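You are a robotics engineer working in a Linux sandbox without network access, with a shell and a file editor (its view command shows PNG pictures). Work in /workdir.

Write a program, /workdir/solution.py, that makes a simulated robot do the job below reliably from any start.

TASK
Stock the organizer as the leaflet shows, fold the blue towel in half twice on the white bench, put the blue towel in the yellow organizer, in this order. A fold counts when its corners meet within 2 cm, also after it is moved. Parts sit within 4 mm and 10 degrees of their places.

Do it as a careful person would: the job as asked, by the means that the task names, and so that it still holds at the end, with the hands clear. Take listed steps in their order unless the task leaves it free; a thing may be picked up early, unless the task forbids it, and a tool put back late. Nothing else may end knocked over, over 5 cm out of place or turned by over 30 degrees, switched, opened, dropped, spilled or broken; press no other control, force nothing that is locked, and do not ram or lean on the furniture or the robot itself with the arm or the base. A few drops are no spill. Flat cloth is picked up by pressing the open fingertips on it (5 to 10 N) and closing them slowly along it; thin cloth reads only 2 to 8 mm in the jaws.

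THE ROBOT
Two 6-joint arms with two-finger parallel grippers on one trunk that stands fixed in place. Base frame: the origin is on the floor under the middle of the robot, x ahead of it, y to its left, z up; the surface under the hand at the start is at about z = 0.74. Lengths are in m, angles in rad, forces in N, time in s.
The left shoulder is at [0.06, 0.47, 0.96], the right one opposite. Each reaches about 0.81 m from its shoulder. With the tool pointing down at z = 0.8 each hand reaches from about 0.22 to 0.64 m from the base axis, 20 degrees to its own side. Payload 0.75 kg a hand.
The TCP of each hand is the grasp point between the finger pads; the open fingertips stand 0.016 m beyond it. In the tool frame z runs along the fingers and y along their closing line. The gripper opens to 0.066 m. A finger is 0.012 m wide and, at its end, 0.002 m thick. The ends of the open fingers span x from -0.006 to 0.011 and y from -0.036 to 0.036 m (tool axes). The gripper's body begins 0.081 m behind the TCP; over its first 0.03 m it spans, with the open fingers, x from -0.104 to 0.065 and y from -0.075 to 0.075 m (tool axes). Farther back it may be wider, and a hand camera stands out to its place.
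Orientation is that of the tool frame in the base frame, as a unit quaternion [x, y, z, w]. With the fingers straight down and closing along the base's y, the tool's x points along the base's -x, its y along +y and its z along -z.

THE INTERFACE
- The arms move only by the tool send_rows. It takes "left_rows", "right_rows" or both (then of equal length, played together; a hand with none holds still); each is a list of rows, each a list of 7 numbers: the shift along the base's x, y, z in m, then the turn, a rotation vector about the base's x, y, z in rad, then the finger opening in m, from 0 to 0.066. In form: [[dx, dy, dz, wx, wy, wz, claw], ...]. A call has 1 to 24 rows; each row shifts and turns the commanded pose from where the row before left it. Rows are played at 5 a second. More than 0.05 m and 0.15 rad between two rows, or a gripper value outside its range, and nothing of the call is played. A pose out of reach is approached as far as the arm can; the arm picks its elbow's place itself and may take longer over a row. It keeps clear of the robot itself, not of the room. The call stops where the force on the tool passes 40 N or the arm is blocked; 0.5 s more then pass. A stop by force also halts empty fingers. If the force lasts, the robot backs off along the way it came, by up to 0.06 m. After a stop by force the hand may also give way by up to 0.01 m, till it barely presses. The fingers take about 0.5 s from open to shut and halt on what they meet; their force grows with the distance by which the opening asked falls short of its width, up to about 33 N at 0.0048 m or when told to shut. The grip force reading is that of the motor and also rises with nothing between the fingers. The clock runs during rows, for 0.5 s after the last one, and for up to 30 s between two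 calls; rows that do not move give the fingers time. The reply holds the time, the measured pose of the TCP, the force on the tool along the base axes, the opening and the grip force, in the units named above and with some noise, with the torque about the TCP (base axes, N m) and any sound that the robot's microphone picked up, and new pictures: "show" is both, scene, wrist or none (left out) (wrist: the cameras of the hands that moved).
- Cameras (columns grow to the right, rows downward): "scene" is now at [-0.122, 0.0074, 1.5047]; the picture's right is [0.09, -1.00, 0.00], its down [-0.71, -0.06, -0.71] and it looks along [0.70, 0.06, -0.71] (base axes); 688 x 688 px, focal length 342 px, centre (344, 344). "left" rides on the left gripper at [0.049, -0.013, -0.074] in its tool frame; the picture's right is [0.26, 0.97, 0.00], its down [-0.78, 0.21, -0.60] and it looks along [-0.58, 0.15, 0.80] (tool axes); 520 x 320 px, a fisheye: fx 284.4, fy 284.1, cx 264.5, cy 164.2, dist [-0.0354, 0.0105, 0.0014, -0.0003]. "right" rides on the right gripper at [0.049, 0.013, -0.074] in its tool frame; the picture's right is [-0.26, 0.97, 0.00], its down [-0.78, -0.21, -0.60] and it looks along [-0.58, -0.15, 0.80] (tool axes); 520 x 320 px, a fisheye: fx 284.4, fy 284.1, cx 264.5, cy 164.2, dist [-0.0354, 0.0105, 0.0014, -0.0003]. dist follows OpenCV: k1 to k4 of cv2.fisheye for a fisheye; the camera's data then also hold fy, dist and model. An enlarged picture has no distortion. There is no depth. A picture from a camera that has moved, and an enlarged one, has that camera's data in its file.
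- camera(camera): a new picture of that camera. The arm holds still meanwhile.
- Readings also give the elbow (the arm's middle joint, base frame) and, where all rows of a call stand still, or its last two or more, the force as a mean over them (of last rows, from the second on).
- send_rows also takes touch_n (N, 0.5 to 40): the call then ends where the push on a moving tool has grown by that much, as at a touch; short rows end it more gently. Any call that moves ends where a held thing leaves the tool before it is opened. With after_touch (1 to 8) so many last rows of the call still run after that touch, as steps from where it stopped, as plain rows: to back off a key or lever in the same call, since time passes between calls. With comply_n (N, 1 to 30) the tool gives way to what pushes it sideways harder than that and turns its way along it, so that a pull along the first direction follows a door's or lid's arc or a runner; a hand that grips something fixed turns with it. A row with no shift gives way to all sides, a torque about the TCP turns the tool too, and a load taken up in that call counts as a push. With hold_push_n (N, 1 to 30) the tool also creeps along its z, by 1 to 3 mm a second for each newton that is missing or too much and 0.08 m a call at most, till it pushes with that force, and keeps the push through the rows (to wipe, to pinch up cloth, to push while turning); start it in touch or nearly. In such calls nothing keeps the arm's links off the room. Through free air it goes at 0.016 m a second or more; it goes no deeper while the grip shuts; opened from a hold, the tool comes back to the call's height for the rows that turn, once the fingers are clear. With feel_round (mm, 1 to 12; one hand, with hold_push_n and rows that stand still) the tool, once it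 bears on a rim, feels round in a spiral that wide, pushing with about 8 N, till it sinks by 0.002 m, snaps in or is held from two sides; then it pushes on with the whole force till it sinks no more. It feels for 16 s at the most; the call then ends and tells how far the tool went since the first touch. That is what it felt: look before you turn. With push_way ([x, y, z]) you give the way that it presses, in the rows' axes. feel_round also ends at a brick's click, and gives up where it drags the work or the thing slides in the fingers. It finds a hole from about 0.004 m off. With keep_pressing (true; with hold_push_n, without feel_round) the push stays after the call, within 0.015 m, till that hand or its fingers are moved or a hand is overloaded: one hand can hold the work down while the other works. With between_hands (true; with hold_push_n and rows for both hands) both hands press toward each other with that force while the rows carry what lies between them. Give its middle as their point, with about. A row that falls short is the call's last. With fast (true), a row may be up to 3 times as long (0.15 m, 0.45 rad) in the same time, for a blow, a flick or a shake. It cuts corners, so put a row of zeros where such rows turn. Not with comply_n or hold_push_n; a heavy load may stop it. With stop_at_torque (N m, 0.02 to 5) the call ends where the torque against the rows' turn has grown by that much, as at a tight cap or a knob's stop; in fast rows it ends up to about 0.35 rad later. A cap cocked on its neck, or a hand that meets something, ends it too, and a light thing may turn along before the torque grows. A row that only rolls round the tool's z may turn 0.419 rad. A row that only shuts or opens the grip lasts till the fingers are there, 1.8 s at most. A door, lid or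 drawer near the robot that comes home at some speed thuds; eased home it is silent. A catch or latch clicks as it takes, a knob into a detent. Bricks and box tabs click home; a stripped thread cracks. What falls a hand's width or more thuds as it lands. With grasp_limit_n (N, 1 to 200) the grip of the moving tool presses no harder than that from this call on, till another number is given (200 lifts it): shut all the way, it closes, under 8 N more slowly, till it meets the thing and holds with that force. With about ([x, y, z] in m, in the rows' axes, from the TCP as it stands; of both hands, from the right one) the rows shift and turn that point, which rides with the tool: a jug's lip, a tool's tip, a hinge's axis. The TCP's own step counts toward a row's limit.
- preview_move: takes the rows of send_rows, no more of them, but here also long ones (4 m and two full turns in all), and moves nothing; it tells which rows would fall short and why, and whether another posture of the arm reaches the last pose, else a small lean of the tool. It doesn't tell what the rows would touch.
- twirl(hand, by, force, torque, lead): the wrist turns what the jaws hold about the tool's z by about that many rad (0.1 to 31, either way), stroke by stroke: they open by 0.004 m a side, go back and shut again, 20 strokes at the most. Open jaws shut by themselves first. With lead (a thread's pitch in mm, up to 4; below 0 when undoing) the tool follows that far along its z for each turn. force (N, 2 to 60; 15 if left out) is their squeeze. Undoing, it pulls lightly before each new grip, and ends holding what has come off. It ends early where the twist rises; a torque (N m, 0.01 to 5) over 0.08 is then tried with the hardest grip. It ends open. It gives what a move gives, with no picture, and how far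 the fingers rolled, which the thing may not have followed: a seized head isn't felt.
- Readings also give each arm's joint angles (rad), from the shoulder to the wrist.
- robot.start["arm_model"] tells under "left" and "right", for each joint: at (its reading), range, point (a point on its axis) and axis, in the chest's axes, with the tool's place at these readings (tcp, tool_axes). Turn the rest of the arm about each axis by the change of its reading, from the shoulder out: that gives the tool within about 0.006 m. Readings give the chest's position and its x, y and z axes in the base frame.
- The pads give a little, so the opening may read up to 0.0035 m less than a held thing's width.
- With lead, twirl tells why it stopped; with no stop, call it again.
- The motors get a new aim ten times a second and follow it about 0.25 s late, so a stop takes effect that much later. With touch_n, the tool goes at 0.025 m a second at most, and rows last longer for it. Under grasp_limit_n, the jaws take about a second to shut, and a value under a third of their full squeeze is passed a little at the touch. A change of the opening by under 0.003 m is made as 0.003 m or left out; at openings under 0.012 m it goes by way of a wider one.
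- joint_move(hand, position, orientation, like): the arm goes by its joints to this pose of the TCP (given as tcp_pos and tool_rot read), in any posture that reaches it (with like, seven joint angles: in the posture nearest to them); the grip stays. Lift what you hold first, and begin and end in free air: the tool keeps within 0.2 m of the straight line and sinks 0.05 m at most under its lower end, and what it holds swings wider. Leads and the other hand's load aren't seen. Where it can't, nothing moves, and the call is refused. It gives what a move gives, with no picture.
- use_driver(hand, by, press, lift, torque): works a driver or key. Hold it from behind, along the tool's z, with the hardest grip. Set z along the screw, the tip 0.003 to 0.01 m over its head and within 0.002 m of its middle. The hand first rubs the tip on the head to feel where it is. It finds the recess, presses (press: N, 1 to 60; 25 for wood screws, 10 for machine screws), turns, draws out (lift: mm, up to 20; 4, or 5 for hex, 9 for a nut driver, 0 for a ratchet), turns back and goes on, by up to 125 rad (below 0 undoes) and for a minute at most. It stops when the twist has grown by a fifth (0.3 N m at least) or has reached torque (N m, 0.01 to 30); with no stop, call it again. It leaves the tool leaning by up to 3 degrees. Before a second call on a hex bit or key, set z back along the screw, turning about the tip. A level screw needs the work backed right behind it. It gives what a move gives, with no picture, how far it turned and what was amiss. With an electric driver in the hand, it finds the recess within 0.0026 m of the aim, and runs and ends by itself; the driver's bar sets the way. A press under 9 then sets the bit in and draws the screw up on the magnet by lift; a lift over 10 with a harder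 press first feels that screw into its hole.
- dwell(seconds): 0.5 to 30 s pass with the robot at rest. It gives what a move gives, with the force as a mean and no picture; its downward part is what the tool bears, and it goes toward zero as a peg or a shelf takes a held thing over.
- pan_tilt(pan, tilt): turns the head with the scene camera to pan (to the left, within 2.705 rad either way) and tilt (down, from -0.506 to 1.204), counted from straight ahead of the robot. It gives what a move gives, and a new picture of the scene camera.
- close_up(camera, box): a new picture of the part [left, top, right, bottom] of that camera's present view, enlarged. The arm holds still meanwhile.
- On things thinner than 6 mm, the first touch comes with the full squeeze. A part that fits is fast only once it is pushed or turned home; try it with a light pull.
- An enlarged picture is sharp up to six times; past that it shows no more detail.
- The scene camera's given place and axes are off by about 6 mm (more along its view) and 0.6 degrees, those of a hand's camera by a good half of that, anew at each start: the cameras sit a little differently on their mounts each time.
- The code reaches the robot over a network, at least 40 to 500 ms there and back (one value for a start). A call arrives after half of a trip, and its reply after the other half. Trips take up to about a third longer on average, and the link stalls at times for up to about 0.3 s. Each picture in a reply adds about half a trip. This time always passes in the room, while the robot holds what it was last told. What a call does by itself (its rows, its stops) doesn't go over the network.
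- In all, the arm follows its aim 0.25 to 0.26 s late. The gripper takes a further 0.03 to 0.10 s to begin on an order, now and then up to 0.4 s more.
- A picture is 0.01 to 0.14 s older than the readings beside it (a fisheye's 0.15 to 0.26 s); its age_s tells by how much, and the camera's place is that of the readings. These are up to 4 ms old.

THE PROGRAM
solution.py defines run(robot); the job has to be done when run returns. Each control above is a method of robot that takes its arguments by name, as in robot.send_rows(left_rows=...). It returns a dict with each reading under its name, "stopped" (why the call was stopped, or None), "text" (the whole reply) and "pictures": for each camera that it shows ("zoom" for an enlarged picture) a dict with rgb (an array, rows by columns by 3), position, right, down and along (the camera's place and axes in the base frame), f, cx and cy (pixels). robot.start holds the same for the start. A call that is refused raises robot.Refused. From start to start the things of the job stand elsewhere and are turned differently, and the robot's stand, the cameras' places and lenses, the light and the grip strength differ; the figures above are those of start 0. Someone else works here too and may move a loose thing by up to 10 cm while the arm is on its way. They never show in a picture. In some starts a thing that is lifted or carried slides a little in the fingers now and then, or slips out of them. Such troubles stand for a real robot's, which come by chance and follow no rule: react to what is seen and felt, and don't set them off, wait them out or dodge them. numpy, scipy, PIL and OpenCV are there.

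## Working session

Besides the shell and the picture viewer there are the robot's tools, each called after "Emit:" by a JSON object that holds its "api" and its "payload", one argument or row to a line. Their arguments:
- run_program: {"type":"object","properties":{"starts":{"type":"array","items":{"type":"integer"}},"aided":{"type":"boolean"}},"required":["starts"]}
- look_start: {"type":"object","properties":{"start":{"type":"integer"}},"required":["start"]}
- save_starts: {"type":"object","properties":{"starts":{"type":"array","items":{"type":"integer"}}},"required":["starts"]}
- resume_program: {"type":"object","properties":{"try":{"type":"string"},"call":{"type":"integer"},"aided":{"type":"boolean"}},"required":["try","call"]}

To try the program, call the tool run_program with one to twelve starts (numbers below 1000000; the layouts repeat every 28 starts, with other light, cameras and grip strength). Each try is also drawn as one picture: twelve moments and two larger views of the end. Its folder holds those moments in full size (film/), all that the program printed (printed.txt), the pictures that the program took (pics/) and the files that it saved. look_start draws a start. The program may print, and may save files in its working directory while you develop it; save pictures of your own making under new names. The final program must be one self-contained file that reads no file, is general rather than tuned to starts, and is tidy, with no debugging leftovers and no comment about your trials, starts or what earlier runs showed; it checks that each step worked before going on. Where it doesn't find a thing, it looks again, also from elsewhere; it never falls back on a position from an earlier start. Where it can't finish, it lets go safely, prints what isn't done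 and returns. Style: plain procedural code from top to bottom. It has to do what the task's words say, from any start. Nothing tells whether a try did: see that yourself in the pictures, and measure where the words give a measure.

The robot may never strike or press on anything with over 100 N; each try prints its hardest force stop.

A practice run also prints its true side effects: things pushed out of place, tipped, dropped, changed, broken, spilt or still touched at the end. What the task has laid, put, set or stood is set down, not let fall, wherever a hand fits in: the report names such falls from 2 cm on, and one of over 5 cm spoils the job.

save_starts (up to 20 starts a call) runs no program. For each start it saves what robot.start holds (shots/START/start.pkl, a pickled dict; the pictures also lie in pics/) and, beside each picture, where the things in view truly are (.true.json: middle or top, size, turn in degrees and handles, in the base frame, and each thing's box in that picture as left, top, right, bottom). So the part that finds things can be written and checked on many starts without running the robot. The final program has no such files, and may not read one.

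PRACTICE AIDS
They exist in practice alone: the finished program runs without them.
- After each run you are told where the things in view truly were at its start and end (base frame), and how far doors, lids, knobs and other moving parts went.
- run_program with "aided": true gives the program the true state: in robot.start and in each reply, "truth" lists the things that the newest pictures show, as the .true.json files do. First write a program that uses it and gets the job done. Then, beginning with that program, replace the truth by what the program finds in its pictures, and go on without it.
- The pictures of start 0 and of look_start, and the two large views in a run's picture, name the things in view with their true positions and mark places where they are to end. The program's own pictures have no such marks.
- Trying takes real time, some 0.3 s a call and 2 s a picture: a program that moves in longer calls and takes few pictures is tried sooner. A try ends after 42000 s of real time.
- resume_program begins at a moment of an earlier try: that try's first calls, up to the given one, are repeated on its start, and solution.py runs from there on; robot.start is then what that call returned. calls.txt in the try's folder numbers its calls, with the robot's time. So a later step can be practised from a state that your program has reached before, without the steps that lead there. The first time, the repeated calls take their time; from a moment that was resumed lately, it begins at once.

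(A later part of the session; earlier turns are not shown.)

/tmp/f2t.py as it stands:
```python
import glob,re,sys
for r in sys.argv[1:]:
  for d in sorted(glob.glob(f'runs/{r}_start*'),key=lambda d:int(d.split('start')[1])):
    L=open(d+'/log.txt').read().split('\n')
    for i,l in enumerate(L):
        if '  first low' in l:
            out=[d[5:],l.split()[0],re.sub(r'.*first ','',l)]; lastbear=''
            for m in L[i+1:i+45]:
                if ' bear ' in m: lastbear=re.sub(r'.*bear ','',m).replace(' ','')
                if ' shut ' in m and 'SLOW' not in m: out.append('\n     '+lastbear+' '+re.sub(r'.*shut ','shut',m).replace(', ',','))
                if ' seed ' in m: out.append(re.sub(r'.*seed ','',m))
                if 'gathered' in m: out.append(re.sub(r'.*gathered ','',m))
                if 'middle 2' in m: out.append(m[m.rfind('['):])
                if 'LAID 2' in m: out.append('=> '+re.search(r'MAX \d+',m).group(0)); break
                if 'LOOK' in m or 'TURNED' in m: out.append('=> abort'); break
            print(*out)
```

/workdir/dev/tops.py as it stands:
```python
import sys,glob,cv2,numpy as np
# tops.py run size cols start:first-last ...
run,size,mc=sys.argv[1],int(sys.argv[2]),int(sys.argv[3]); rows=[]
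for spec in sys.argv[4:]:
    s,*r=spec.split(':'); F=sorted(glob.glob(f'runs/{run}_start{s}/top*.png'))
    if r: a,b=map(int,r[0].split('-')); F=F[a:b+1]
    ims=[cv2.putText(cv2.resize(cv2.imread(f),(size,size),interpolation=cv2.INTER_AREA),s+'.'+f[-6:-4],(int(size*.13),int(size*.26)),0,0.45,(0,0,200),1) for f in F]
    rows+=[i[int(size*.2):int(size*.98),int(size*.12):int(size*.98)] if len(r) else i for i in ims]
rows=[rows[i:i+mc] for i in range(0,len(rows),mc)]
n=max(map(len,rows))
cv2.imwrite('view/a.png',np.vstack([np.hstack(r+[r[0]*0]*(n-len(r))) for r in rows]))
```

```bash
cd /workdir; python3 dev/f2t.py 123 | cut -c1-220; echo; python3 dev/f2t.py 122 | cut -c1-220; cat dev/f2t.py; grep -n "def gathers" -A22 dev/x_*.py
```

```text
123s1@396 290/276 [0,0,9] [-14,-17,10] l:238/227w3.4 r:249/234w4.2 [-2,-21,3][-1,19,2][0.26,0.6] L14 F11T
123s4@350 292/292 [4,6,2] [4,-2,1] l:272/243w2.4 r:282/250w2.3 [-3,-20,4][0,20,3][0.26,0.6] L232 F248F
123s4@670 290/290 [8,4,0] [8,3,3] l:271/244w2.4 r:276/248w3.3 [-4,-18,4][4,19,3][0.26,0.6] L151 F156F
123s4@955 290/291 [-1,0,9] [0,0,3] l:244/237w2.5 r:253/245w4.4 [-3,-20,4][6,18,2][0.26,0.6] L101 F100F
123s4@1190 288/295 [2,2,1] [9,5,4] l:245/244w3.6 r:248/252w4.1 [-3,-16,4][7,18,3][0.26,0.6] L14 F15T
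123s6@221 291/291 [5,13,0] [5,3,2] l:274/243w2.3 r:283/255w3.8 [-7,-20,5][4,17,4][0.26,0.6] L91 F92F
123s8@643 293/292 [-5,2,1] [-6,1,2] l:244/223w3.1 r:254/235w0.0 r:256/234w0.0 X
123s8@1034 295/290 [3,-2,3] [-2,0,7] l:243/234w3.9 r:252/243w2.6 [-5,-18,1][4,17,1][0.26,0.6] L11 F11T
123s9@386 293/290 [7,1,5] [3,-1,1] l:247/241w3.6 r:255/250w5.3 [-10,-17,3][8,16,2][0.26,0.6] L16 F17T
123s11@402 292/288 [-2,6,9] [-6,2,0] l:237/228w3.8 r:246/238w3.4 [-4,-20,5][3,18,3][0.26,0.6] L13 F13T
123s15@509 293/283 [13,-3,19] [3,2,2] l:246/235w3.7 r:252/241w2.4 [-6,-17,2][0,22,2][0.26,0.6] L27 F27T
123s15@909 291/288 [10,7,0] [7,-2,2] l:245/232w3.1 r:251/241w2.4 [-5,-18,1][0,18,2][0.26,0.6] L38 F38F
123s20@327 288/294 [-7,7,8] [-1,2,1] l:239/238w3.8 r:252/251w3.8 [1,-21,4][-1,14,3][0.26,0.6] L23 F24F
123s21@631 291/293 [-7,4,3] [-5,4,1] l:246/238w3.4 r:254/247w3.5 [-8,-19,4][6,18,2][0.26,0.6] L34 F36F
123s21@866 293/293 [2,5,1] [2,2,2] l:245/242w3.8 r:252/251w4.2 [-8,-21,4][7,14,3][0.26,0.6] L12 F12T
123s24@330 293/290 [-2,0,2] [-5,5,0] l:241/208w3.2 r:248/217w2.2 [-6,-17,4][3,22,2][0.26,0.6] L81 F87F
123s24@833 294/289 [2,11,12] [-3,6,3] l:244/237w4.2 r:253/249w2.7 [-2,-20,4][2,22,3][0.26,0.6] L27 F36F
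123s26@361 291/289 [9,7,3] [7,0,7] l:273/241w2.5 r:280/250w2.2 [-7,-17,0][0,21,3][0.26,0.6] L194 F195F
123s26@611 292/290 [-2,4,1] [-4,8,0] l:265/232w3.1 r:270/241w4.3 [-10,-15,0][0,15,2][0.26,0.6] L19 F20T

122s1@321 290/289 [6,2,6] [5,5,2] l:245/240w3.4 r:251/247w2.3 [-4,-18,3][3,23,2][0.26,0.6] L13 F12T
122s1@662 293/293 [-3,3,3] [-3,6,0] l:257/208w2.3 r:265/221w1.9 [-2,-19,3][-2,16,2][0.26,0.6] L231 F238F
122s1@930 291/293 [1,7,7] [3,2,2] l:246/247w6.5 r:250/254w5.3 [-3,-17,3][-1,19,2][0.26,0.6] L12 F12T
122s4@256 295/293 [-1,2,1] [-3,-2,10] l:244/239w5.3 r:252/248w3.4 [-2,-20,4][2,21,3][0.26,0.6] L8 F9T
122s4@1200 293/290 [1,-1,9] [-2,2,9] l:244/237w2.9 r:253/247w3.3 [0,-17,4][3,20,3][0.26,0.6] L23 F26F
122s6@236 290/290 [0,7,1] [0,-1,2] l:243/237w3.2 r:253/250w5.0 [-3,-19,6][2,16,3][0.26,0.64] L8 F13T
122s8@224 294/292 [3,6,1] [1,0,2] l:248/246w4.7 r:254/252w3.9 [-2,-15,1][2,17,1][0.26,0.6] L11 F12T
122s8@692 292/287 [3,-1,17] [-2,2,9] l:244/235w6.0 r:252/245w4.7 [-4,-19,1][4,15,2][0.26,0.6] L20 F20T
122s8@1197 288/295 [-7,-7,2] [0,-3,-3] l:220/238w3.1 r:226/242w2.3 [-6,-17,2][5,16,1][0.26,0.6] L39 F40F
122s11@444 289/289 [6,5,6] [6,2,2] l:246/238w3.4 r:252/246w6.1 [-5,-20,5][1,19,3][0.26,0.6] L13 F13F
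122s11@710 289/292 [-3,6,14] [0,2,3] l:239/237w6.5 r:247/247w2.7 [-2,-20,5][3,22,3][0.26,0.6] L16 F16F
122s13@1002 284/289 [5,1,5] [10,3,3] l:239/236w3.5 r:243/241w4.5 [-6,-19,1][3,18,2][0.26,0.6] L16 F18T
122s15@489 289/288 [4,3,1] [3,4,3] l:244/240w3.7 r:249/245w3.7 [-6,-18,1][1,21,2][0.26,0.6] L11 F11T
122s20@175 288/289 [6,6,1] [7,-3,1] l:274/244w6.1 r:280/253w2.2 [-4,-19,4][1,22,3][0.26,0.52] L183 F184F
122s20@486 286/290 [8,3,0] [12,-1,5] l:269/248w6.6 r:277/252w4.5 [-1,-16,4][5,22,3][0.26,0.52] L233 F233F
122s20@928 289/286 [-4,4,12] [-7,-3,13] l:243/237w3.2 r:254/248w1.8 [-6,-16,3][2,22,3][0.26,0.52] L38 F38F
122s21@936 289/289 [2,4,1] [1,0,2] l:241/238w2.2 r:247/246w7.2 [-7,-16,4][6,16,3][0.26,0.6] L63 F62F
122s24@366 290/289 [2,12,6] [1,4,1] l:246/244w7.3 r:253/254w7.6 [-4,-15,4][6,20,3][0.26,0.6] L44 F44T
122s24@1051 291/286 [-4,10,10] [-9,4,0] l:244/231w3.2 r:249/240w2.9 [-3,-19,3][4,18,2][0.26,0.6] L53 F53T
122s26@639 287/287 [11,4,1] [11,4,4] l:239/226w3.4 r:245/233w1.9 [-6,-16,0][5,20,2][0.26,0.6] L37 F37F
122s26@1131 291/286 [-1,4,1] [-6,-2,9] l:238/227w7.4 r:249/236w1.9 [-8,-17,0][4,18,2][0.26,0.6] L35 F34F
import sys,glob,re
for r in sys.argv[1:]:
  for d in sorted(glob.glob(f'/workdir/runs/{r}_start*'),key=lambda s:int(s.split('start')[-1])):
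    try: L=open(d+'/log.txt').read().split('\n')
    except: continue
    row=None
    for l in L:
        w=l.split()
        if len(w)<2: continue
        if w[1]=='first': row=[f"{r}s{d.split('start')[-1]}@{w[0]}",f"{w[3]}/{w[5]}",w[6][4:],w[7][3:]]
        elif row is None: continue
        elif w[1]=='seed':
            ws=re.findall(r'[\d.]+',l[l.rindex('['):]); row.append(f"{w[2][0]}:{w[4]}/{w[6]}w{float(ws[w[2]=='right'])*1e3:.1f}")
        elif w[1]=='middle': 
            m=re.findall(r'\[[^\]]*\]',l); row.append(''.join(m[:3]).replace(' ',''))
        elif w[1]=='LAID': row.append('L'+w[5])
        elif w[1]=='FOLD2': row.append('F'+w[3]+w[-1][0]); print(*row); row=None
        elif w[1]=='LOOK': print(*row,'X'); row=None
dev/x_gath.py:1:def gathers(fresh=False):
dev/x_gath.py-2-    if fresh: ORDER.clear()
dev/x_gath.py-3-    T = tc(); near = sorted(np.argsort(T[:, 0])[:2], key=lambda k: T[k, 2]) if not ORDER else ORDER[0]
dev/x_gath.py-4-    if not ORDER:
dev/x_gath.py-5-        far = [k for k in range(4) if k not in near]; ORDER.extend([near, [[k for k in far if (k - n) % 2][0] for n in near]])
dev/x_gath.py-6-    return 'low %d top %d' % tuple(1e3 * norm(T[a] - T[b]) for a, b in zip(*ORDER)) + ' near%s far%s' % tuple(str(mm(T[o[1]] - T[o[0]])).replace(' ', '') for o in ORDER)
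dev/x_gath.py-7-ORDER = []
```

```bash
cd /workdir; ls runs/123_start13 | head -80 | tr '\n' ' '; f=$(ls runs/123_start13/log.txt runs/123_start13/printed.txt 2>/dev/null | head -1); awk '$1>=985' $f | grep -v -E "part|down|rubbed" | cut -c1-200 | tail -60
```

```text
calls.txt film film.png log.txt pics printed.txt solution.py top00.pkl top00.png top01.pkl top01.png top02.pkl top02.png top03.pkl top03.png top04.pkl top04.png top05.pkl top05.png top06.pkl top06.png top07.pkl top07.png top08.pkl top08.png top09.pkl top09.png top10.pkl top10.png top11.pkl top11.png top12.pkl top12.png top13.pkl top13.png top14.pkl top14.png top15.pkl top15.png top16.pkl top16.png top17.pkl top17.png top18.pkl top18.png top19.pkl top19.png top20.pkl top20.png top21.pkl top21.png top22.pkl top22.png top23.pkl top23.png top24.pkl top24.png top25.pkl top25.png top26.pkl top26.png top27.pkl top27.png top28.pkl top28.png top29.pkl top29.png top30.pkl top30.png top31.pkl top31.png top32.pkl top32.png top33.pkl top33.png w000_taut.pkl w001_taut.pkl w002_taut.pkl w003_taut.pkl w004_taut.pkl 988    fit 0.1665 0.297 ([294, 162, 294, 167], [4, 3, 3, 5], [4], [384, -32])
988    stack 0 [0.01  0.015]
988 TOP 27 F1 0.51 [395, 259, 745, 383, -28, 743, 391, -42, 745, 393, 251, 745]
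988 FOLD1 3-0[-2,-8,0] 2-1[8,-14,2] False
988 LOOK area 0.49
988 TOP 28 pair 0.66 0.51 [395, 259, 745, 383, -28, 743, 391, -42, 745, 393, 251, 745]
988    pinch right effort 0.10 c2[-1,-3,3]
1006     closed ('right', 0.0, 'c1[-21,-15,6]')
1015    nip right seen [8, -7] effort 0.00 c2[0,1,4]
1027     closed ('right', 0.0029, 'c2[2,1,5]')
1027    pinch left effort 0.00 c0[-4,1,4]
1048     closed ('left', 0.0024, 'c3[-27,16,1]')
1056    taut [256] [0.0024, 0.0029] c0[-29,13,9] c2[0,-1,5]
1056    twists . [-0.8, -0.6]
1056    taut [361, 255, 1080, 381, -16, 1084, 386, -16, 1075, 303, 122, 845] [0.0024, 0.0029] 1-2[-5,0,9]
1066 TOP 29 laid 166 0.5 [587, 247, 749, 606, -25, 760, 615, -23, 753, 398, 108, 749]
1090 TOP 30 end 0.25 [411, 359, 831, 408, 139, 741, 485, 80, 742, 434, 173, 741]
1090    pinch right effort 0.96 c2[25,-8,0]
1109     closed ('right', 0.0077, 'c2[-3,-27,10]')
1119    taut [274] [0.0026, 0.0037] c0[-25,22,11] c2[-15,-27,-6]
1119    twists . [-0.9, 1.0]
1119    taut [367, 280, 1083, 341, 18, 1044, 371, -41, 1073, 350, -14, 1006] [0.0026, 0.0037] 1-3[-9,32,38]
1134 TOP 31 end 0.15 [401, -70, 745, 393, -150, 906, 440, -156, 955, 434, -193, 893]
1143 TOP 32 end 0.13 [309, -82, 667, 299, -101, 908, 346, -115, 949, 313, -155, 901]
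1143    pinch left effort 0.80 c0[-223,-51,-75]
1157     closed ('left', 0.0, 'c0[-203,-62,-72]')
1162    pinch left effort 0.72 c0[-217,-34,-74]
1172     closed ('left', 0.0, 'c0[-190,-55,-69]')
1186 TOP 33 end 0.09 [319, -32, 686, 301, -103, 921, 348, -115, 962, 327, -154, 909]
1194 GIVEUP the towel is not to be seen
```

```bash
cd /workdir; python3 dev/tops.py 123 420 3 13:28-33; tail -30 runs/123_start13/calls.txt | cut -c1-160; awk '$1>=1105' runs/123_start13/log.txt | cut -c1-200
```

```text
574 1162.4 s send_rows
575 1164.0 s send_rows
576 1165.5 s send_rows
577 1167.0 s send_rows
578 1170.6 s send_rows
579 1171.9 s send_rows
580 1173.1 s send_rows
581 1174.3 s send_rows
582 1175.6 s send_rows
583 1177.2 s send_rows
584 1178.8 s send_rows
585 1179.9 s send_rows
586 1180.9 s send_rows
587 1182.7 s dwell
588 1183.8 s send_rows
589 1184.9 s send_rows
590 1185.9 s send_rows
591 1186.2 s close_up
592 1187.6 s send_rows
593 1188.6 s send_rows
594 1189.6 s send_rows
595 1191.1 s send_rows
596 1192.1 s send_rows
597 1193.2 s send_rows
598 1194.4 s send_rows
599 1194.7 s close_up
600 1195.3 s close_up
601 1195.9 s close_up
602 1196.5 s close_up
603 1199.0 s pan_tilt
1108     rubbed ([476, 122, 745], 0.0088)
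1109     closed ('right', 0.0077, 'c2[-3,-27,10]')
1114      part [240] [13]
1116      part [255] [15]
1117      part [269] [13]
1118      part [277] [8]
1119      part [274] [-3]
1119    taut [274] [0.0026, 0.0037] c0[-25,22,11] c2[-15,-27,-6]
1119    twists . [-0.9, 1.0]
1119    taut [367, 280, 1083, 341, 18, 1044, 371, -41, 1073, 350, -14, 1006] [0.0026, 0.0037] 1-3[-9,32,38]
1134 TOP 31 end 0.15 [401, -70, 745, 393, -150, 906, 440, -156, 955, 434, -193, 893]
1143 TOP 32 end 0.13 [309, -82, 667, 299, -101, 908, 346, -115, 949, 313, -155, 901]
1143    pinch left effort 0.80 c0[-223,-51,-75]
1152     down ([1, -1, -3], [-6, -5, 0])
1155     rubbed ([511, -25, 739], 0.0)
1157     closed ('left', 0.0, 'c0[-203,-62,-72]')
1162    pinch left effort 0.72 c0[-217,-34,-74]
1167     down ([1, -3, -3], [-1, -4, 3])
1171     rubbed ([500, -26, 739], 0.0)
1172     closed ('left', 0.0, 'c0[-190,-55,-69]')
1186 TOP 33 end 0.09 [319, -32, 686, 301, -103, 921, 348, -115, 962, 327, -154, 909]
1194 GIVEUP the towel is not to be seen
```

View /workdir/view/a.png

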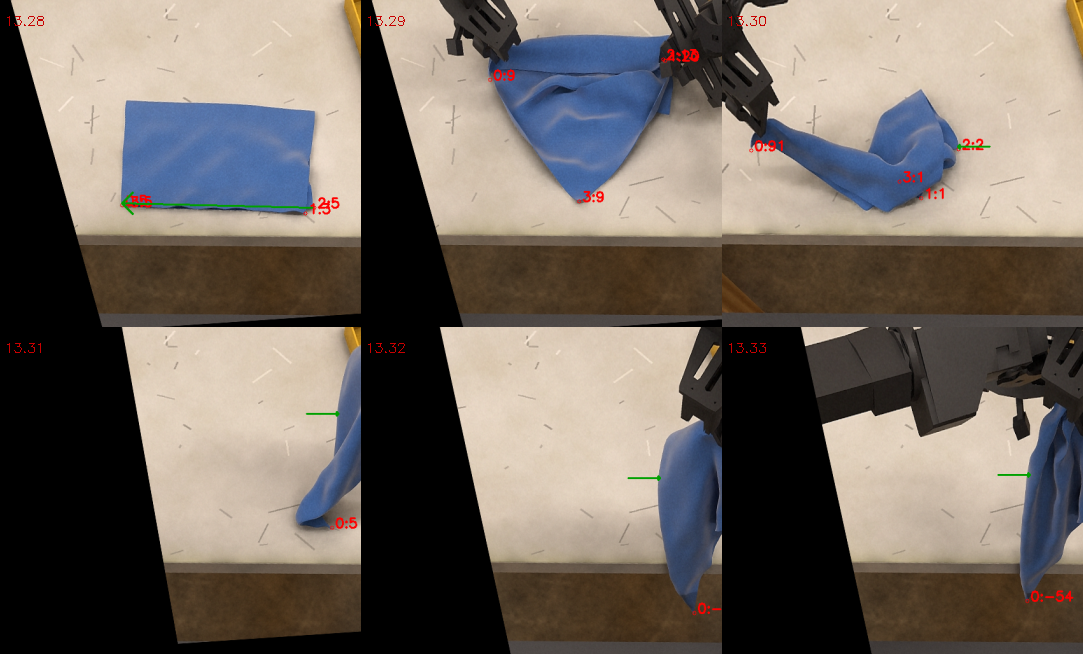

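```bash
cd /workdir; ls runs/123_start13/pics | tail -14; ls runs/123_start13/film; cat runs/123_start13/printed.txt | tail; grep -n "def stand_aside" -A22 dev/p*_*.py | cut -d- -f3- ; grep -n "^def send" -A62 dev/p1_core.py | cut -d- -f2-
```

```text
630_left.json
630_left.png
647_zoom.json
647_zoom.png
655_zoom.json
655_zoom.png
656_zoom.json
656_zoom.png
657_zoom.json
657_zoom.png
658_zoom.json
658_zoom.png
659_scene.json
659_scene.png
00_0s.png
01_42s.png
02_86s.png
03_146s.png
04_212s.png
05_299s.png
06_416s.png
07_585s.png
08_759s.png
09_943s.png
10_1108s.png
11_1199s.png
dev/p4_slide.py:23:def stand_aside(robot):
    """Takes the empty hands out of the scene camera's view of the bench's middle."""
    for _ in range(2):
        paths = {}
        for hand in ARM:
            position, axes = tcp(hand)
            if norm(position - ASIDE[hand][0]) > 0.04 and 'tip' not in ARM[hand]:
                clear = position + max(0.92 - position[2], 0) * (UP - 0.5 * axes[:, 2] * [1, 1, 0]), axes
                paths[hand] = line(hand, (position, axes), clear, 0.048) + line(hand, clear, ASIDE[hand], 0.048)
        if paths:
            follow(robot, paths)


def organizer_weight():
    """The organizer's centre of mass, in its own axes."""
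    seated = in_state('seated')
    masses = np.array([0.5] + [140 * nipple['radius'] * nipple['length'] for nipple in seated])
    return masses @ ([(-0.035, 0)] + [nipple['place'] for nipple in seated]) / masses.sum()


def possible_pushes():
    """Pushes with the open fingertips on each side of the organizer. Yields their poses and the organizer's along them."""
    weight, gone = organizer_weight(), np.arange(0, 0.42, 0.003)
256:def send(robot, commands, grips, **options):
    """Plays each hand's list of command poses, the first of which is where its command stands."""
    rows = {hand: [] for hand in commands}
    for k in range(1, len(next(iter(commands.values())))):
        steps = {hand: np.r_[poses[k][0] - poses[k - 1][0], turn_between(poses[k - 1][1], poses[k][1])]
                 for hand, poses in commands.items()}
        parts = int(max(max(norm(s[:3]) / 0.049, norm(s[3:]) / 0.147) for s in steps.values())) + 1
        for hand, step in steps.items():
            rows[hand] += [[*map(float, step / parts), float(grips[hand][k - 1])]] * parts
    count = len(next(iter(rows.values())))
    for first in range(0, count, 24):
        asked = {hand + '_rows': rows[hand][first:first + 24] for hand in rows}
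        asked.update({name: value for name, value in options.items() if name != 'show' or first + 24 >= count})
        reply = note(robot.send_rows(**asked))
        for hand in rows:
            ARM[hand]['grip'] = asked[hand + '_rows'][-1][6]
        if reply['stopped']:
            break
    return reply


def follow(robot, paths, grip=None, **options):
    """Moves each hand through its true poses, with the command leading the joints by their friction."""
    count = max(map(len, paths.values()))
    commands, grips = {}, {}
    for hand, path in paths.items():
        arm = ARM[hand]
        q = inverse(hand, *arm['read'])
        commands[hand] = [forward(hand, q + lead(q, arm['slack']))]
        for pose in path + path[-1:] * (count - len(path)):
            before, q = q, read_joints(hand, pose)
            arm['slack'] = np.clip(arm['slack'] + (q - before) / 0.0015, -1, 1)
            commands[hand].append(forward(hand, q + lead(q, arm['slack'])))
        grips[hand] = np.broadcast_to(arm['grip'] if grip is None else grip, count)
    return send(robot, commands, grips, **options)


def move(robot, hand, position, axes, step=0.035, **options):
    return follow(robot, {hand: line(hand, tcp(hand), (np.array(position, float), axes), step)}, **options)


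def hold_still(robot, hand, grips, **options):
    """Rows that move only the fingers."""
    still = [ARM[hand]['read']] * (len(grips) + 1)
    return send(robot, {hand: still}, {hand: grips}, **options)


def parked(hand):
    """A pose in which the arm hides nothing of the bench from the scene camera."""
    return np.array([0.22, 0.72 * SIDE[hand], 1.02]), tool(0.7 * SIDE[hand])


# ---------------------------------------------------------------- calibration on the bench's scratches

def scratches(camera, middle, half):
    """The scratches near a point: for each its ray in the camera's axes, then numbers for its shade and direction."""
    grid = level_grid(middle, half, 0.001)
    colour = cv2.GaussianBlur(sample(camera, grid).astype(np.float32), (0, 0), 0.8) + 1
    grey = colour.mean(2)
    bare = (np.ptp(colour, axis=2) < 0.33 * colour.max(2)) & (colour[..., 2] < 1.12 * colour[..., 0]) & (grey > 20)
    if bare.sum() < 1000:
        return np.zeros((0, 6))
    bare &= grey > 0.42 * np.percentile(grey[bare], 85)
```

View /workdir/runs/123_start13/film.png

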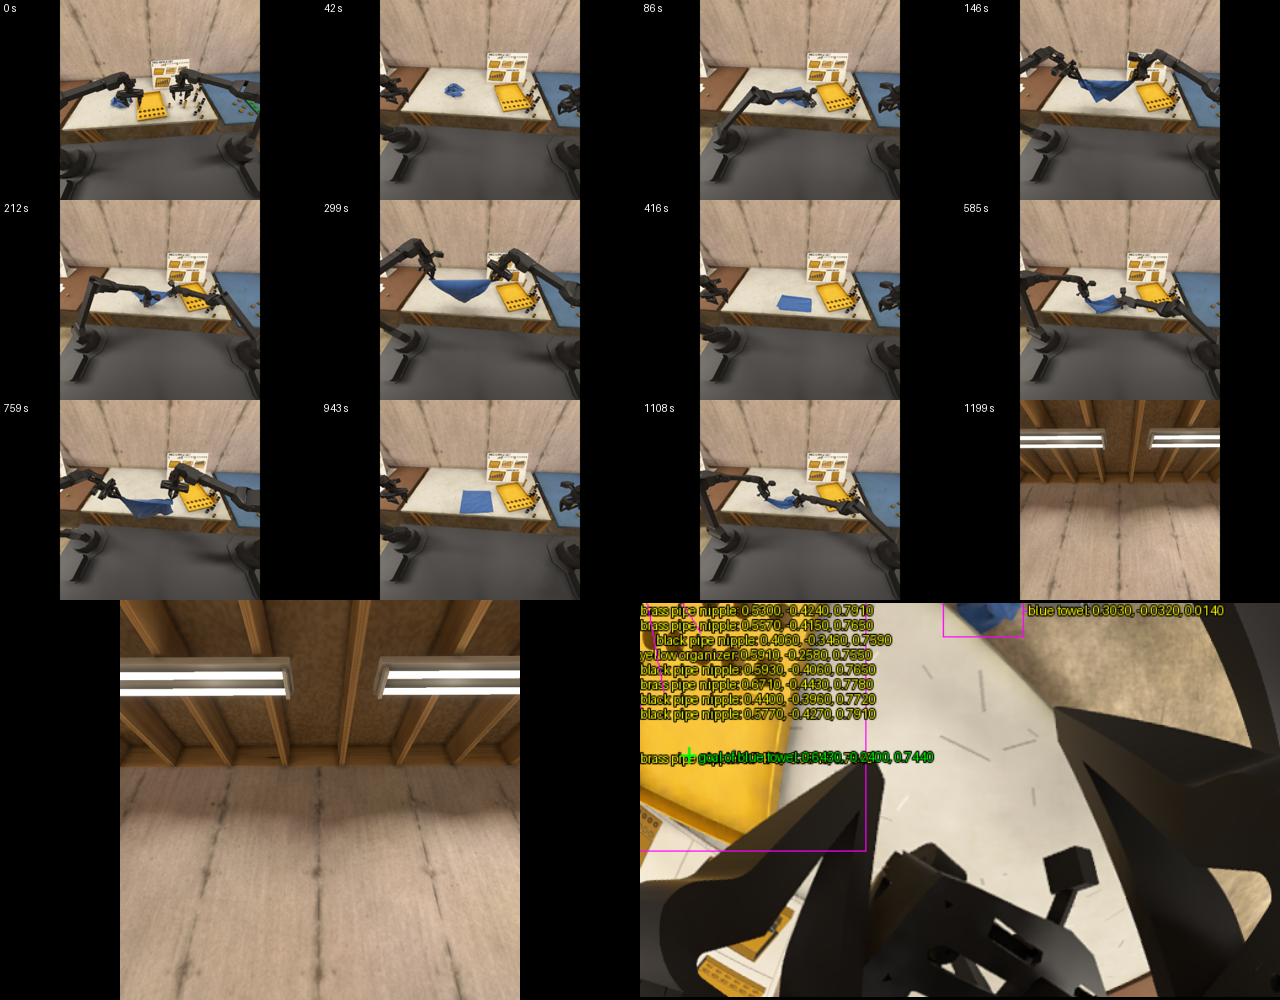

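```bash
cd /workdir/dev; grep -l "gathers" *.py | tr '\n' ' '; echo; ls -t e*.py | head -12 | tr '\n' ' '; echo; for f in $(grep -l "gathers" e*.py | tail -4); do echo "#### $f"; cut -c1-230 $f; done; cat ../NOTES* 2>/dev/null | head -5
```

```text
e41.py e44.py e45.py e46.py e48.py e49.py e50.py old_p5_114.py old_p5_117.py old_p5_118.py old_p5_119.py old_p5_122.py old_p6_045.py old_p6_048.py old_p6_052.py old_p6_107.py old_p6_114.py old_p6_117.py old_p6_118.py old_p6_119.py old_p6_122.py p5_towel.py p6_fold.py x_gath.py 
en.py e28.py e70.py e60.py e52.py e51.py e50.py e49.py e48.py e47.py e46.py e45.py 
#### e46.py
def shut_on(robot, grips, push, step=0.007):
    press_down(robot, grips)
    for _ in range(3):
        widest = max(min(ARM[hand]['width'], grip['opening']) for hand, grip in grips.items())
        if widest > 0.02: bear_down(robot, grips, push)
        count = int(widest / step) + 1
        reply = send(robot, {hand: [ARM[hand]['read']] * (count + 1) for hand in grips},
                     {hand: np.linspace(min(ARM[hand]['width'], grip['opening']), 0, count + 1)[1:] for hand, grip in grips.items()})
        for hand in grips: ARM[hand]['slack'][1] = 1
        log('    shut', *[(mm(tcp(hand)[0] - grip['pose'][0]), ARM[hand]['width'], ARM[hand]['force']) for hand, grip in grips.items()])
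        if not reply['stopped']: break
        for hand in grips: ARM[hand]['grip'] = min(ARM[hand]['width'], grips[hand]['opening'])
    for hand in grips: ARM[hand]['grip'] = 0
def gather(robot, grips, layers):
    along = heading(grips['right']['yaw']); ahead = np.array([along[1], -along[0]])
    before = tc().mean(0)[:2]; log('  first', gathers())
    shut_on(robot, {'right': dict(grips['right'], opening=PAR['ro'])}, PAR['rp'])
    raise_tips(robot, ['right'], PAR['rz'])
    peek(robot, 'seed', ['left'], at_=at(before - [0, 0.06], CLOTH), half=0.18); log('   ', gathers(), mm(tc().mean(0)[:2] - before), ARM['right']['width'])
    point = grips['left']['pose'][0] + grips['left']['pose'][1] @ low_tip(grips['left']['pose'][1])
    shift = (tc().mean(0)[:2] - before) @ ahead * ahead
    beyond = edge_in(hand_view(robot, 'left'), point[:2] + shift + PAR['li'] * along, bearing(along), BENCH + 0.005)
    shift = shift + (beyond or 0) * along; log('    shift', mm(shift))
    left = {'left': dict(grips['left'], pose=(grips['left']['pose'][0] + at(shift, 0), grips['left']['pose'][1]))}
    shut_on(robot, left, PAR['push2'])
    raise_tips(robot, ['left'], 0.014); log('   ', gathers(), ARM['left']['width'], ARM['right']['width'])
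    if ARM['left']['width'] < PAR.get('thin', 0.003):
        peek(robot, 'pinched', list(ARM)); look_away(robot); raise SystemExit
    return all(map(holds_cloth, ARM))
def inset(hand, layers): return PAR['li'] if hand == 'left' else PAR['ri']
def run(robot):
    try: go(robot)
    except SystemExit: pass
def go(robot):
    v = VAR[0] = pop(); PAR.update(src='085_start2/top04.pkl', open2=0.05, ro=0.05, rp=12, rz=0.012, push2=14, li=0.02, ri=0.014)
    PAR.update(eval('dict(%s)' % v)); resumed(robot, PAR['src']); log('VARIANT', v)
    corners, sides = lies_as(look_at_towel(robot), [1, 0.5], 1.5); log(gathers())
    pair = side_middles(corners)
    for h in ARM: pair[h]['point'] += PAR.get('d' + h[0], -0.006) * frame_of(pair)[1]
    if fold_across(robot, pair, sides[0], 2): show(robot, 'F2')
    look_away(robot)
#### e48.py
def gather1(robot, grips, push):
    press_down(robot, grips, 0.001)
    for _ in range(4):
        widths = {hand: min(ARM[hand]['width'], grip['opening']) for hand, grip in grips.items()}
        if max(widths.values()) > 0.02:
            bear_down(robot, grips, push)
        count = int(max(widths.values()) / PAR['step']) + 2
        reply = send(robot, {hand: [ARM[hand]['read']] * (count + 1) for hand in grips}, {hand: np.r_[np.linspace(widths[hand], 0, count)[1:], 0] for hand in grips},
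                     hold_push_n=push, push_way=[0, 0, -1])
        log('    shut', *[(mm(tips(hand) - grip['pose'][0] - grip['pose'][1] @ ARM[hand]['tip']), ARM[hand]['width'], int(ARM[hand]['force'][2])) for hand, grip in grips.items()])
        for hand in grips:
            ARM[hand]['slack'][1], ARM[hand]['grip'] = 1, ARM[hand]['width'] * bool(reply['stopped'])
        if not reply['stopped']:
            break
def gather(robot, grips, push):
    along = heading(grips['right']['yaw']); ahead = np.array([along[1], -along[0]])
    before = tc().mean(0)[:2]
    gather1(robot, {'right': dict(grips['right'], opening=PAR['ro'])}, PAR['rp'])
    raise_tips(robot, ['right'], PAR['rz'])
    peek(robot, 'seed', ['left'], at_=at(before - [0, 0.06], CLOTH), half=0.18); log('   ', gathers(), mm(tc().mean(0)[:2] - before), ARM['right']['width'])
    point = grips['left']['pose'][0] + grips['left']['pose'][1] @ low_tip(grips['left']['pose'][1])
    shift = (tc().mean(0)[:2] - before) @ ahead * ahead
    beyond = edge_in(hand_view(robot, 'left'), point[:2] + shift + PAR['in2'][0] * along, bearing(along), BENCH + 0.005)
    shift = shift + (beyond or 0) * along; log('    shift', mm(shift))
    left = {'left': dict(grips['left'], pose=(grips['left']['pose'][0] + at(shift, 0), grips['left']['pose'][1]))}
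    gather1(robot, left, push)
    raise_tips(robot, ['left'], 0.014); log('   ', gathers(), ARM['left']['width'], ARM['right']['width'])
    if ARM['left']['width'] < PAR.get('thin', 0.003):
        peek(robot, 'pinched', list(ARM)); look_away(robot); raise SystemExit
def run(robot):
    try: go(robot)
    except SystemExit: pass
def go(robot):
    v = VAR[0] = pop(); PAR.update(src='085_start2/top04.pkl', ro=0.05, rp=11, rz=0.025, in2=(0.032, 0.002), near2=(0, 0), step=0.007)
    PAR.update(eval('dict(%s)' % v)); resumed(robot, PAR['src']); log('VARIANT', v)
    corners, sides = lies_as(look_at_towel(robot), [1, 0.5], 1.5)
    if fold_across(robot, side_middles(corners), sides[0], 2): show(robot, 'F2')
    look_away(robot)
#### e49.py
def run(robot):
    v = VAR[0] = pop(); PAR.update(src='085_start2/top04.pkl')
    PAR.update(eval('dict(%s)' % v)); resumed(robot, PAR['src']); log('VARIANT', v)
    look_at_towel(robot); gathers(True)
    for push, step, lean, opening, off in PAR['trials']:
        T = tc(); near, far = T[ORDER[0][0]][:2], T[ORDER[1][0]][:2]
        ahead = unit(far - near); along = np.array([-ahead[1], ahead[0]])
        grips = {'left': side_grip('left', (near + far) / 2 - 0.02 * along + off * ahead, along, opening, lean)}
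        hover(robot, grips, None); log('TRIAL', push, step, lean, opening, off, gathers())
        press_down(robot, grips); bear_down(robot, grips, push); t0 = TRUTH['time']
        count = int(opening / step) + 2; still = [ARM['left']['read']]
        reply = send(robot, {'left': still * count}, {'left': np.linspace(opening, 0, count)[1:]})
        dump(scene_zoom(robot, tips('left'), 0.18), 'shut_s')
        log('   closed in %.1f' % (TRUTH['time'] - t0), ARM['left']['width'], int(ARM['left']['force'][2]), gathers())
        send(robot, {'left': still * 5}, {'left': np.linspace(0.01, opening, 4)}, hold_push_n=8, push_way=[0, 0, -1])
        ARM['left']['slack'][1] = 1; raise_tips(robot, ['left'], 0.03)
    log('END', gathers()); look_away(robot)
#### e50.py
def snatch(robot, grips, push):
    press_down(robot, grips, 0.001)
    bear_down(robot, grips, push)
    t0 = TRUTH['time']
    reply = send(robot, {hand: [(z * UP, DOWN) for z in PAR['zs']] for hand in grips}, {hand: [0] * 9 for hand in grips})
    if TRUTH['time'] - t0 > 3: open('text.txt', 'a').write(reply['text'] + '\n')
    for _ in range(2):
        log('    shut %.1f' % (TRUTH['time'] - t0), *[(mm(tips(hand) - grip['pose'][0] - grip['pose'][1] @ ARM[hand]['tip']), ARM[hand]['width'], int(ARM[hand]['force'][2])) for hand, grip in grips.items()])
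        if max(ARM[hand]['width'] for hand in grips) < 0.007: break
        reply = send(robot, {hand: [ARM[hand]['read']] * 2 for hand in grips}, {hand: [0] for hand in grips})
    for hand in grips:
        ARM[hand]['slack'][1], ARM[hand]['grip'] = 1, 0
def gather(robot, grips, push):
    before = tc().mean(0)[:2]
    for k in range(3):
        snatch(robot, {'left': grips['left']}, push)
        peek(robot, 'seed', ['left', 'right'], at_=at(before - [0, 0.06], CLOTH), half=0.18); log('   ', gathers(), mm(tc().mean(0)[:2] - before), ARM['left']['width'])
        if ARM['left']['width'] > 0.003: break
        send(robot, {'left': [ARM['left']['read']] * 5}, {'left': np.linspace(0.01, 0.05, 4)}, hold_push_n=8, push_way=[0, 0, -1])
        ARM['left']['slack'][1] = 1; raise_tips(robot, ['left'], 0.03); dump(scene_zoom(robot, at(before - [0, 0.06], CLOTH), 0.18), 'undone'); log('  undone', gathers())
    else:
        look_away(robot); raise SystemExit
    raise_tips(robot, ['left'], PAR['lz'])
    snatch(robot, {'right': grips['right']}, PAR['pr'])
    raise_tips(robot, grips, 0.014)
def run(robot):
    try: go(robot)
    except SystemExit: pass
def go(robot):
    v = VAR[0] = pop(); PAR.update(src='085_start2/top04.pkl', zs=(0, 0.001, 0.002, 0.003, 0.005, 0.007), lz=0.008, push2=14)
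    PAR.update(eval('dict(%s)' % v)); resumed(robot, PAR['src']); log('VARIANT', v)
    corners, sides = lies_as(look_at_towel(robot), [1, 0.5], 1.5)
    if fold_across(robot, side_middles(corners), sides[0], 2): show(robot, 'F2')
    look_away(robot)
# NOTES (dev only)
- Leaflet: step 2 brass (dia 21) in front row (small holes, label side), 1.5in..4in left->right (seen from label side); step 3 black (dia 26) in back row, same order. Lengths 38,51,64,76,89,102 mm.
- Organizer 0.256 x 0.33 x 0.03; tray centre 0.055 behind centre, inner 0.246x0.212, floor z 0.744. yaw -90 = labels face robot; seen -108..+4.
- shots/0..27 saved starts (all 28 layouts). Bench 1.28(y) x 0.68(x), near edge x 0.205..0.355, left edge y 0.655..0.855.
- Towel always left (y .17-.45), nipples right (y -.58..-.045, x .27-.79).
```

```bash
cd /workdir; python3 dev/f2u.py 123 | cut -c1-250; grep -n "^def aim" -A22 dev/p*_*.py | cut -d- -f3-; awk '$1>=1100' runs/123_start8/log.txt | cut -c1-200
```

```text
1 F2 (dx+1 dy+0 z0 sl2 F23/26 w3.0 t2.1) (dx-2 dy+2 z-1 sl2 F23/23 w3.4 t2.1) 14
4 F2 (dx+0 dy-1 z1 sl0 F21/20 w7.0 t5.8) (dx+1 dy+2 z-1 sl-2 F25/22 w4.6 t5.8) 232
4 F2 (dx+0 dy-1 z1 sl-4 F21/24 w7.5 t5.7) (dx+2 dy+1 z-1 sl-1 F25/22 w6.8 t5.8) 151
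4 F2 (dx-2 dy-1 z1 sl1 F22/24 w2.3 t2.4) (dx+2 dy+1 z0 sl-4 F25/22 w3.7 t1.6) 101
4 F2 (dx-1 dy+0 z1 sl4 F18/21 w3.3 t2.3) (dx+4 dy-1 z-1 sl0 F26/21 w3.6 t2.4) 14
6 F2 (dx+1 dy-1 z2 sl-6 F22/22 w5.7 t5.8) (dx+1 dy+2 z0 sl-4 F25/19 w7.1 t5.8) 91
8 F2 (dx+0 dy-1 z-2 sl-2 F22/23 w3.6 t2.0) (dx+4 dy-1 z-2 sl2 F27/23 w6.0 t5.7) 11
9 F2 (dx+0 dy+0 z0 sl0 F20/20 w4.9 t5.8) (dx-1 dy+1 z0 sl-2 F24/24 w7.5 t5.8) 16
11 F2 (dx+0 dy-1 z1 sl1 F19/23 w8.0 t5.8) (dx+0 dy+2 z0 sl-3 F25/21 w8.7 t5.8) 13
15 F2 (dx+0 dy+0 z-2 sl3 F20/23 w5.8 t5.7) (dx-3 dy+3 z-1 sl-1 F23/21 w2.0 t2.4) 27
15 F2 (dx+1 dy-1 z-2 sl4 F25/23 w2.7 t2.4) (dx+0 dy+3 z-1 sl2 F24/21 w4.1 t5.7) 38
15 F2 (dx-1 dy-1 z-2 sl-3 F21/25 w7.5 t5.7) (dx+0 dy+2 z-1 sl3 F24/21 w7.5 t5.6) 15
20 F2 (dx+1 dy+0 z0 sl2 F22/23 w5.3 t5.6) (dx+2 dy+0 z-1 sl-1 F23/21 w3.5 t2.2) 23
21 F2 (dx+0 dy-1 z1 sl-3 F20/22 w6.2 t5.7) (dx+0 dy+1 z0 sl-4 F25/23 w3.0 t5.0) 34
21 F2 (dx-1 dy-2 z1 sl-2 F20/20 w3.4 t2.4) (dx+5 dy+0 z0 sl1 F25/23 w5.1 t5.6) 12
24 F2 (dx-1 dy+0 z1 sl1 F21/24 w3.2 t2.7) (dx+0 dy+3 z-1 sl-4 F25/22 w7.7 t2.7) 81
24 F2 (dx+1 dy+0 z1 sl-2 F23/23 w7.1 t2.2) (dx+0 dy+2 z0 sl-3 F25/23 w2.5 t2.6) 27
26 F2 (dx+0 dy-1 z-4 sl-6 F22/19 w7.4 t5.7) (dx-2 dy+2 z-1 sl-2 F24/23 w2.8 t5.7) 194
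26 F2 (dx-2 dy-1 z-4 sl3 F19/23 w8.4 t5.7) (dx+0 dy+1 z-1 sl-2 F25/23 w6.5 t5.7) 19
dev/p3_stock.py:122:def aim(robot, hand, point, target, within, way=UP):
    """Brings a point of the tool on the line that rises this way from a target, with the waist and the wrist,
    which have the least friction."""
    def place(q):
        position, axes = forward(hand, q)
        offset = position + axes @ point - target
        return (offset - offset[2] * way)[:2]

    for _ in range(4):
        q = inverse(hand, *tcp(hand))
        if norm(place(q)) < within:
            break
        turns = np.eye(6)[[0, 4]]
        slopes = np.column_stack([place(q + 0.001 * turn) - place(q) for turn in turns]) / 0.001
        step = np.linalg.solve(slopes.T @ slopes + 0.0005 * np.eye(2), -slopes.T @ place(q))
        follow(robot, {hand: [forward(hand, q + np.clip(step, -0.04, 0.04) @ turns)]})


# ---------------------------------------------------------------- planning how to move a nipple

PADS = np.array([0.0015, 0, 0.008])    # the point of the tool that is put on a nipple's axis
GRIPS = [(tilt, depth) for tilt in (0, 0.15, 0.3, 0.42, 0.55, 0.68, 0.8, 0.95, -0.15, -0.3, -0.55, -0.8, -0.95, 1.25, 1.55)
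         for depth in (0.009, 0.018, 0.032)]
1102   TURNED 1-0[5,-2,3] 2-0[3,-7,6] 3-0[4,-10,0] 2-1[-2,-5,3] 1-3[1,8,3] 2-3[-1,3,6] (array([0.5288, 0.0198]), 0.175863578915596, 0.1532427817583084, np.float64(0.06729419835677572))
1102 TOP 32 staged 0.27 [602, 101, 741, 607, 99, 744, 605, 94, 747, 606, 91, 741]
1106    crease -0.0010000000000000217 0.02 0.2
1108     down ([1, 2, 1], [7, -11, 6])
1111     rubbed ([539, -30, 745], 0.0081)
1112     closed ('right', 0.0047, 'c2[102,77,-8]')
1113    T1 [603, 114, 741, 608, 111, 750, 637, 48, 741, 607, 103, 741] [0.0031] 1-0[5,-3,9] 3-0[4,-11,0] 1-2[-29,63,9] 3-2[-30,55,0] 1-3[1,8,9]
1121    T3 [606, -146, 746, 611, -147, 757, 636, -200, 745, 606, -154, 745] [0.0023] 1-0[5,-1,11] 0-2[-30,54,1] 1-2[-25,53,12] 3-2[-30,46,0] 0-3[0,8,1] 1-3[5,7,12]
1128   SLOW 6.2 time: 1127.6 | left_tcp_pos: [0.297, 0.5982, 0.94] | left_tool_rot: [-0.15, 0.989, 0.004, -0.005] | left_wrist_force: [-1.1, -1.4, 0.6] | left_mean force: [-2.52, -1.47, 0.45] | left_m
1134 TOP 33 T 0.28 [606, -146, 746, 611, -147, 757, 636, -199, 745, 606, -154, 745]
1134 PUT 1-0[5,-1,11] 0-2[-30,53,1] 1-2[-25,52,12] 3-2[-30,45,0] 0-3[0,8,1] 1-3[5,7,12] (array([ 0.5452, -0.2383]), 0.18468119204044342, 0.17282801866531372, np.float64(0.058284137661359994)) [4]
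1134    stack 2 [0.021 0.057]
1134 IN True False MAX 60
```

```bash
cd /workdir; grep -ho "PAR\(\.get(\|\[\)'[a-z0-9_]*'" dev/*.py runs/*/solution.py | sed "s/.*'\([a-z0-9_]*\)'/\1/" | sort -u | tr '\n' ' '; echo; grep -l grasp_limit runs/*/solution.py | cut -d/ -f2 | cut -d_ -f1 | sort -u | tr '\n' ' '; echo; grep -h "grasp_limit" runs/*/solution.py | sort | uniq -c | cut -c1-220; cat NOTES* | tail -n +6 | cut -c1-400 | head -40
```

```text
a at b bite breadth cast d dw dz h i in2 in3 inset jiggle last lean leans length level li limit ll lo low lp lz n o only op open1 order p pinch pitch pr push push1 push2 put ri rl ro roll rp rz src step sx sz t taut tbite thin trials troll w way ways wp y z zc zip zo zp zs 
123 
     12                    for hand, (position, axes) in poses.items()}, grasp_limit_n=200)
     12     raise_tips(robot, grips, 0.008, grasp_limit_n=squeeze)
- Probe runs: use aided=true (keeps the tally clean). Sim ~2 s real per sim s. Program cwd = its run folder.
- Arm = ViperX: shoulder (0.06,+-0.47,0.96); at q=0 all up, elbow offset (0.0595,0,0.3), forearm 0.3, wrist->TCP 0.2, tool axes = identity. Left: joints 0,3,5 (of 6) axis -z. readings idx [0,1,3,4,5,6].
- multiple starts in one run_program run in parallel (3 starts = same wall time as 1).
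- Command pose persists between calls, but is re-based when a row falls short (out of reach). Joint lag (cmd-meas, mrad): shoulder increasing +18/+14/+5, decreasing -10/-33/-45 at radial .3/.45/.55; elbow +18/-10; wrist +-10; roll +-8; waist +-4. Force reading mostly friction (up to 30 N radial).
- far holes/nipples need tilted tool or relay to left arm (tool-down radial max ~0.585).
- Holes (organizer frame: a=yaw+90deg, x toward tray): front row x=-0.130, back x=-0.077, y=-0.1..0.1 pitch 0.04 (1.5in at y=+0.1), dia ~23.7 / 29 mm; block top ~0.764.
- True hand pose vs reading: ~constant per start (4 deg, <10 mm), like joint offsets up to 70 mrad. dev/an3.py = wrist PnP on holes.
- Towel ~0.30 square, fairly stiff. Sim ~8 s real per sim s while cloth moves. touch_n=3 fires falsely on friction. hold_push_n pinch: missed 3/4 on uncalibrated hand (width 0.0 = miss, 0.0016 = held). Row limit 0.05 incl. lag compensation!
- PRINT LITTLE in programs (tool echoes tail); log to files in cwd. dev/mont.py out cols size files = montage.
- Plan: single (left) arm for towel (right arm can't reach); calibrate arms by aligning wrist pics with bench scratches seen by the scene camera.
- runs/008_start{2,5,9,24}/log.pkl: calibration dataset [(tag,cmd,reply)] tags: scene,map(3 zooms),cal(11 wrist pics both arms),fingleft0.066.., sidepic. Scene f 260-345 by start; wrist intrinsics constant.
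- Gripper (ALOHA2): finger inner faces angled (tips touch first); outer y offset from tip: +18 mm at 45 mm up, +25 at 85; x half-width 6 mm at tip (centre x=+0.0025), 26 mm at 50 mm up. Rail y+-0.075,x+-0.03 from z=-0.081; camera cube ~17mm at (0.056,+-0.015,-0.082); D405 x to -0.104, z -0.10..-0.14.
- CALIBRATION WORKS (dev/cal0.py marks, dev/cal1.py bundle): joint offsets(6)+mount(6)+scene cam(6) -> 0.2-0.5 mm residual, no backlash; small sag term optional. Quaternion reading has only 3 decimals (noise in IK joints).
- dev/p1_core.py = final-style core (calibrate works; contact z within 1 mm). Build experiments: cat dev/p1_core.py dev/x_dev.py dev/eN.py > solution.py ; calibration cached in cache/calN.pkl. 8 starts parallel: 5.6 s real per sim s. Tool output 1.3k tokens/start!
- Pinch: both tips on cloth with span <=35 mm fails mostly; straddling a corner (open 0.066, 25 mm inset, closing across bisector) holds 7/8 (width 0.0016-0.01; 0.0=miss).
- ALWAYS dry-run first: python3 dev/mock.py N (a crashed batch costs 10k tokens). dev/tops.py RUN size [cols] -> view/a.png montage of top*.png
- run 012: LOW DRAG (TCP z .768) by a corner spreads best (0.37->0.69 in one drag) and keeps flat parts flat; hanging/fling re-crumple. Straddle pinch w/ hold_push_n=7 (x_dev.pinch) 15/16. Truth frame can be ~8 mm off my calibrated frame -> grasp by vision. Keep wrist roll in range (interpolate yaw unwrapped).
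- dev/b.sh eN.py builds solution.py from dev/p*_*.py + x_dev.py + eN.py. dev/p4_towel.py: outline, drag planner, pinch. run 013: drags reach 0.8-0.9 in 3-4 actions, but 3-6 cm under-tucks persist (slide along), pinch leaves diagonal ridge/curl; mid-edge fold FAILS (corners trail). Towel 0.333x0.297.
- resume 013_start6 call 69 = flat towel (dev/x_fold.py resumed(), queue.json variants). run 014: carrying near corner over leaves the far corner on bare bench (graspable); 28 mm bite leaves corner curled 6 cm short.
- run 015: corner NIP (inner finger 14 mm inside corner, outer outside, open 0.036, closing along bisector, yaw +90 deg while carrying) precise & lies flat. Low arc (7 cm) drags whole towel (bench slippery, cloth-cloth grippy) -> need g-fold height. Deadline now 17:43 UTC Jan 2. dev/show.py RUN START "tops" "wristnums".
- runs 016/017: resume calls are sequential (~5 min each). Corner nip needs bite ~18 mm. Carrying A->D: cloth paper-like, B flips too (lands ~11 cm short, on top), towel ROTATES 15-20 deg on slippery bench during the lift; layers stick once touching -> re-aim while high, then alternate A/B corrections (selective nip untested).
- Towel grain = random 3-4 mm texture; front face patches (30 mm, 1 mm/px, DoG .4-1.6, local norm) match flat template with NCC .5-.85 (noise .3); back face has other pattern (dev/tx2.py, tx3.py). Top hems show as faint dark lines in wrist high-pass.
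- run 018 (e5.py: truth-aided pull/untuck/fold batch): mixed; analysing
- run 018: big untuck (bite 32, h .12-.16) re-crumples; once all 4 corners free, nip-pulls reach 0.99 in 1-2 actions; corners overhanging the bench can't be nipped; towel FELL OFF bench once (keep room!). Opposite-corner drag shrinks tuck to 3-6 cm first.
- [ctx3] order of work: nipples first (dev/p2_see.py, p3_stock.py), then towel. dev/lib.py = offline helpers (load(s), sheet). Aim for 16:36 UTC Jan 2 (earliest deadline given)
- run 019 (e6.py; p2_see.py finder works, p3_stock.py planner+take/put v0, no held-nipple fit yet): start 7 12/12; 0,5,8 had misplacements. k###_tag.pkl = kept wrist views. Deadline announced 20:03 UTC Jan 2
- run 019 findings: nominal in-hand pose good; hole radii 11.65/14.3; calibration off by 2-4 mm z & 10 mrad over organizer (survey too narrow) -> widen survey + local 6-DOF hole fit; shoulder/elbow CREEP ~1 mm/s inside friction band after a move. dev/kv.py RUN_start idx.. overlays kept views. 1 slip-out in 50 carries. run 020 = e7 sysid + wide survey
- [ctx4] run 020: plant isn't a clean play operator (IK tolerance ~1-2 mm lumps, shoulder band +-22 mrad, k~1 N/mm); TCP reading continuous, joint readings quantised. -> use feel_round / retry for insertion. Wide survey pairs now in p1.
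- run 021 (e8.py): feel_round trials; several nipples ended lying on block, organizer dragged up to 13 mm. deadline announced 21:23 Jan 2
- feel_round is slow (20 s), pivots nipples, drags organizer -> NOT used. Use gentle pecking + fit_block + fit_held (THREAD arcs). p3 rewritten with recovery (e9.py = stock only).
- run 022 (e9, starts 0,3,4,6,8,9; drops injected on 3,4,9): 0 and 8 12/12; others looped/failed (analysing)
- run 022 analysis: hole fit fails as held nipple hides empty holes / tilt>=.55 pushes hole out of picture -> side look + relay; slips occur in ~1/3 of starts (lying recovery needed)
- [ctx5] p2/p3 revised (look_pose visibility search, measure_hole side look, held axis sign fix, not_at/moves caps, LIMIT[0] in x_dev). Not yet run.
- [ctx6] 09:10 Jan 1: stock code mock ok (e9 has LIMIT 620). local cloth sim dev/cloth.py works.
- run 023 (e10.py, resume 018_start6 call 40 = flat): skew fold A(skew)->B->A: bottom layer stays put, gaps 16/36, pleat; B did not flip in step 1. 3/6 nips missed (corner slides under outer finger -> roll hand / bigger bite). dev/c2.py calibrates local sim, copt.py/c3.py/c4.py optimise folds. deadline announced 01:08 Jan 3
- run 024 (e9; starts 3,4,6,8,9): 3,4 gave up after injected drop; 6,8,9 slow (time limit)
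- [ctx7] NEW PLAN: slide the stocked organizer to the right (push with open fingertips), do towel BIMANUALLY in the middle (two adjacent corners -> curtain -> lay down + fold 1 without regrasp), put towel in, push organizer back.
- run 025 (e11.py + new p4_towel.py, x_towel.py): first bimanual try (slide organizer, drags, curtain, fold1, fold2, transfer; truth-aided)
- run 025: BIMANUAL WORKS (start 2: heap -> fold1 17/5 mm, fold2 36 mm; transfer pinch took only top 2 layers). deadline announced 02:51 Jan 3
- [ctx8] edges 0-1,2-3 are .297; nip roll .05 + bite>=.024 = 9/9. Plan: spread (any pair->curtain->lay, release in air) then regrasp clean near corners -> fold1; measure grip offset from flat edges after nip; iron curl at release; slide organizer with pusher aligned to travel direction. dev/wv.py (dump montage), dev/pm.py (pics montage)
```

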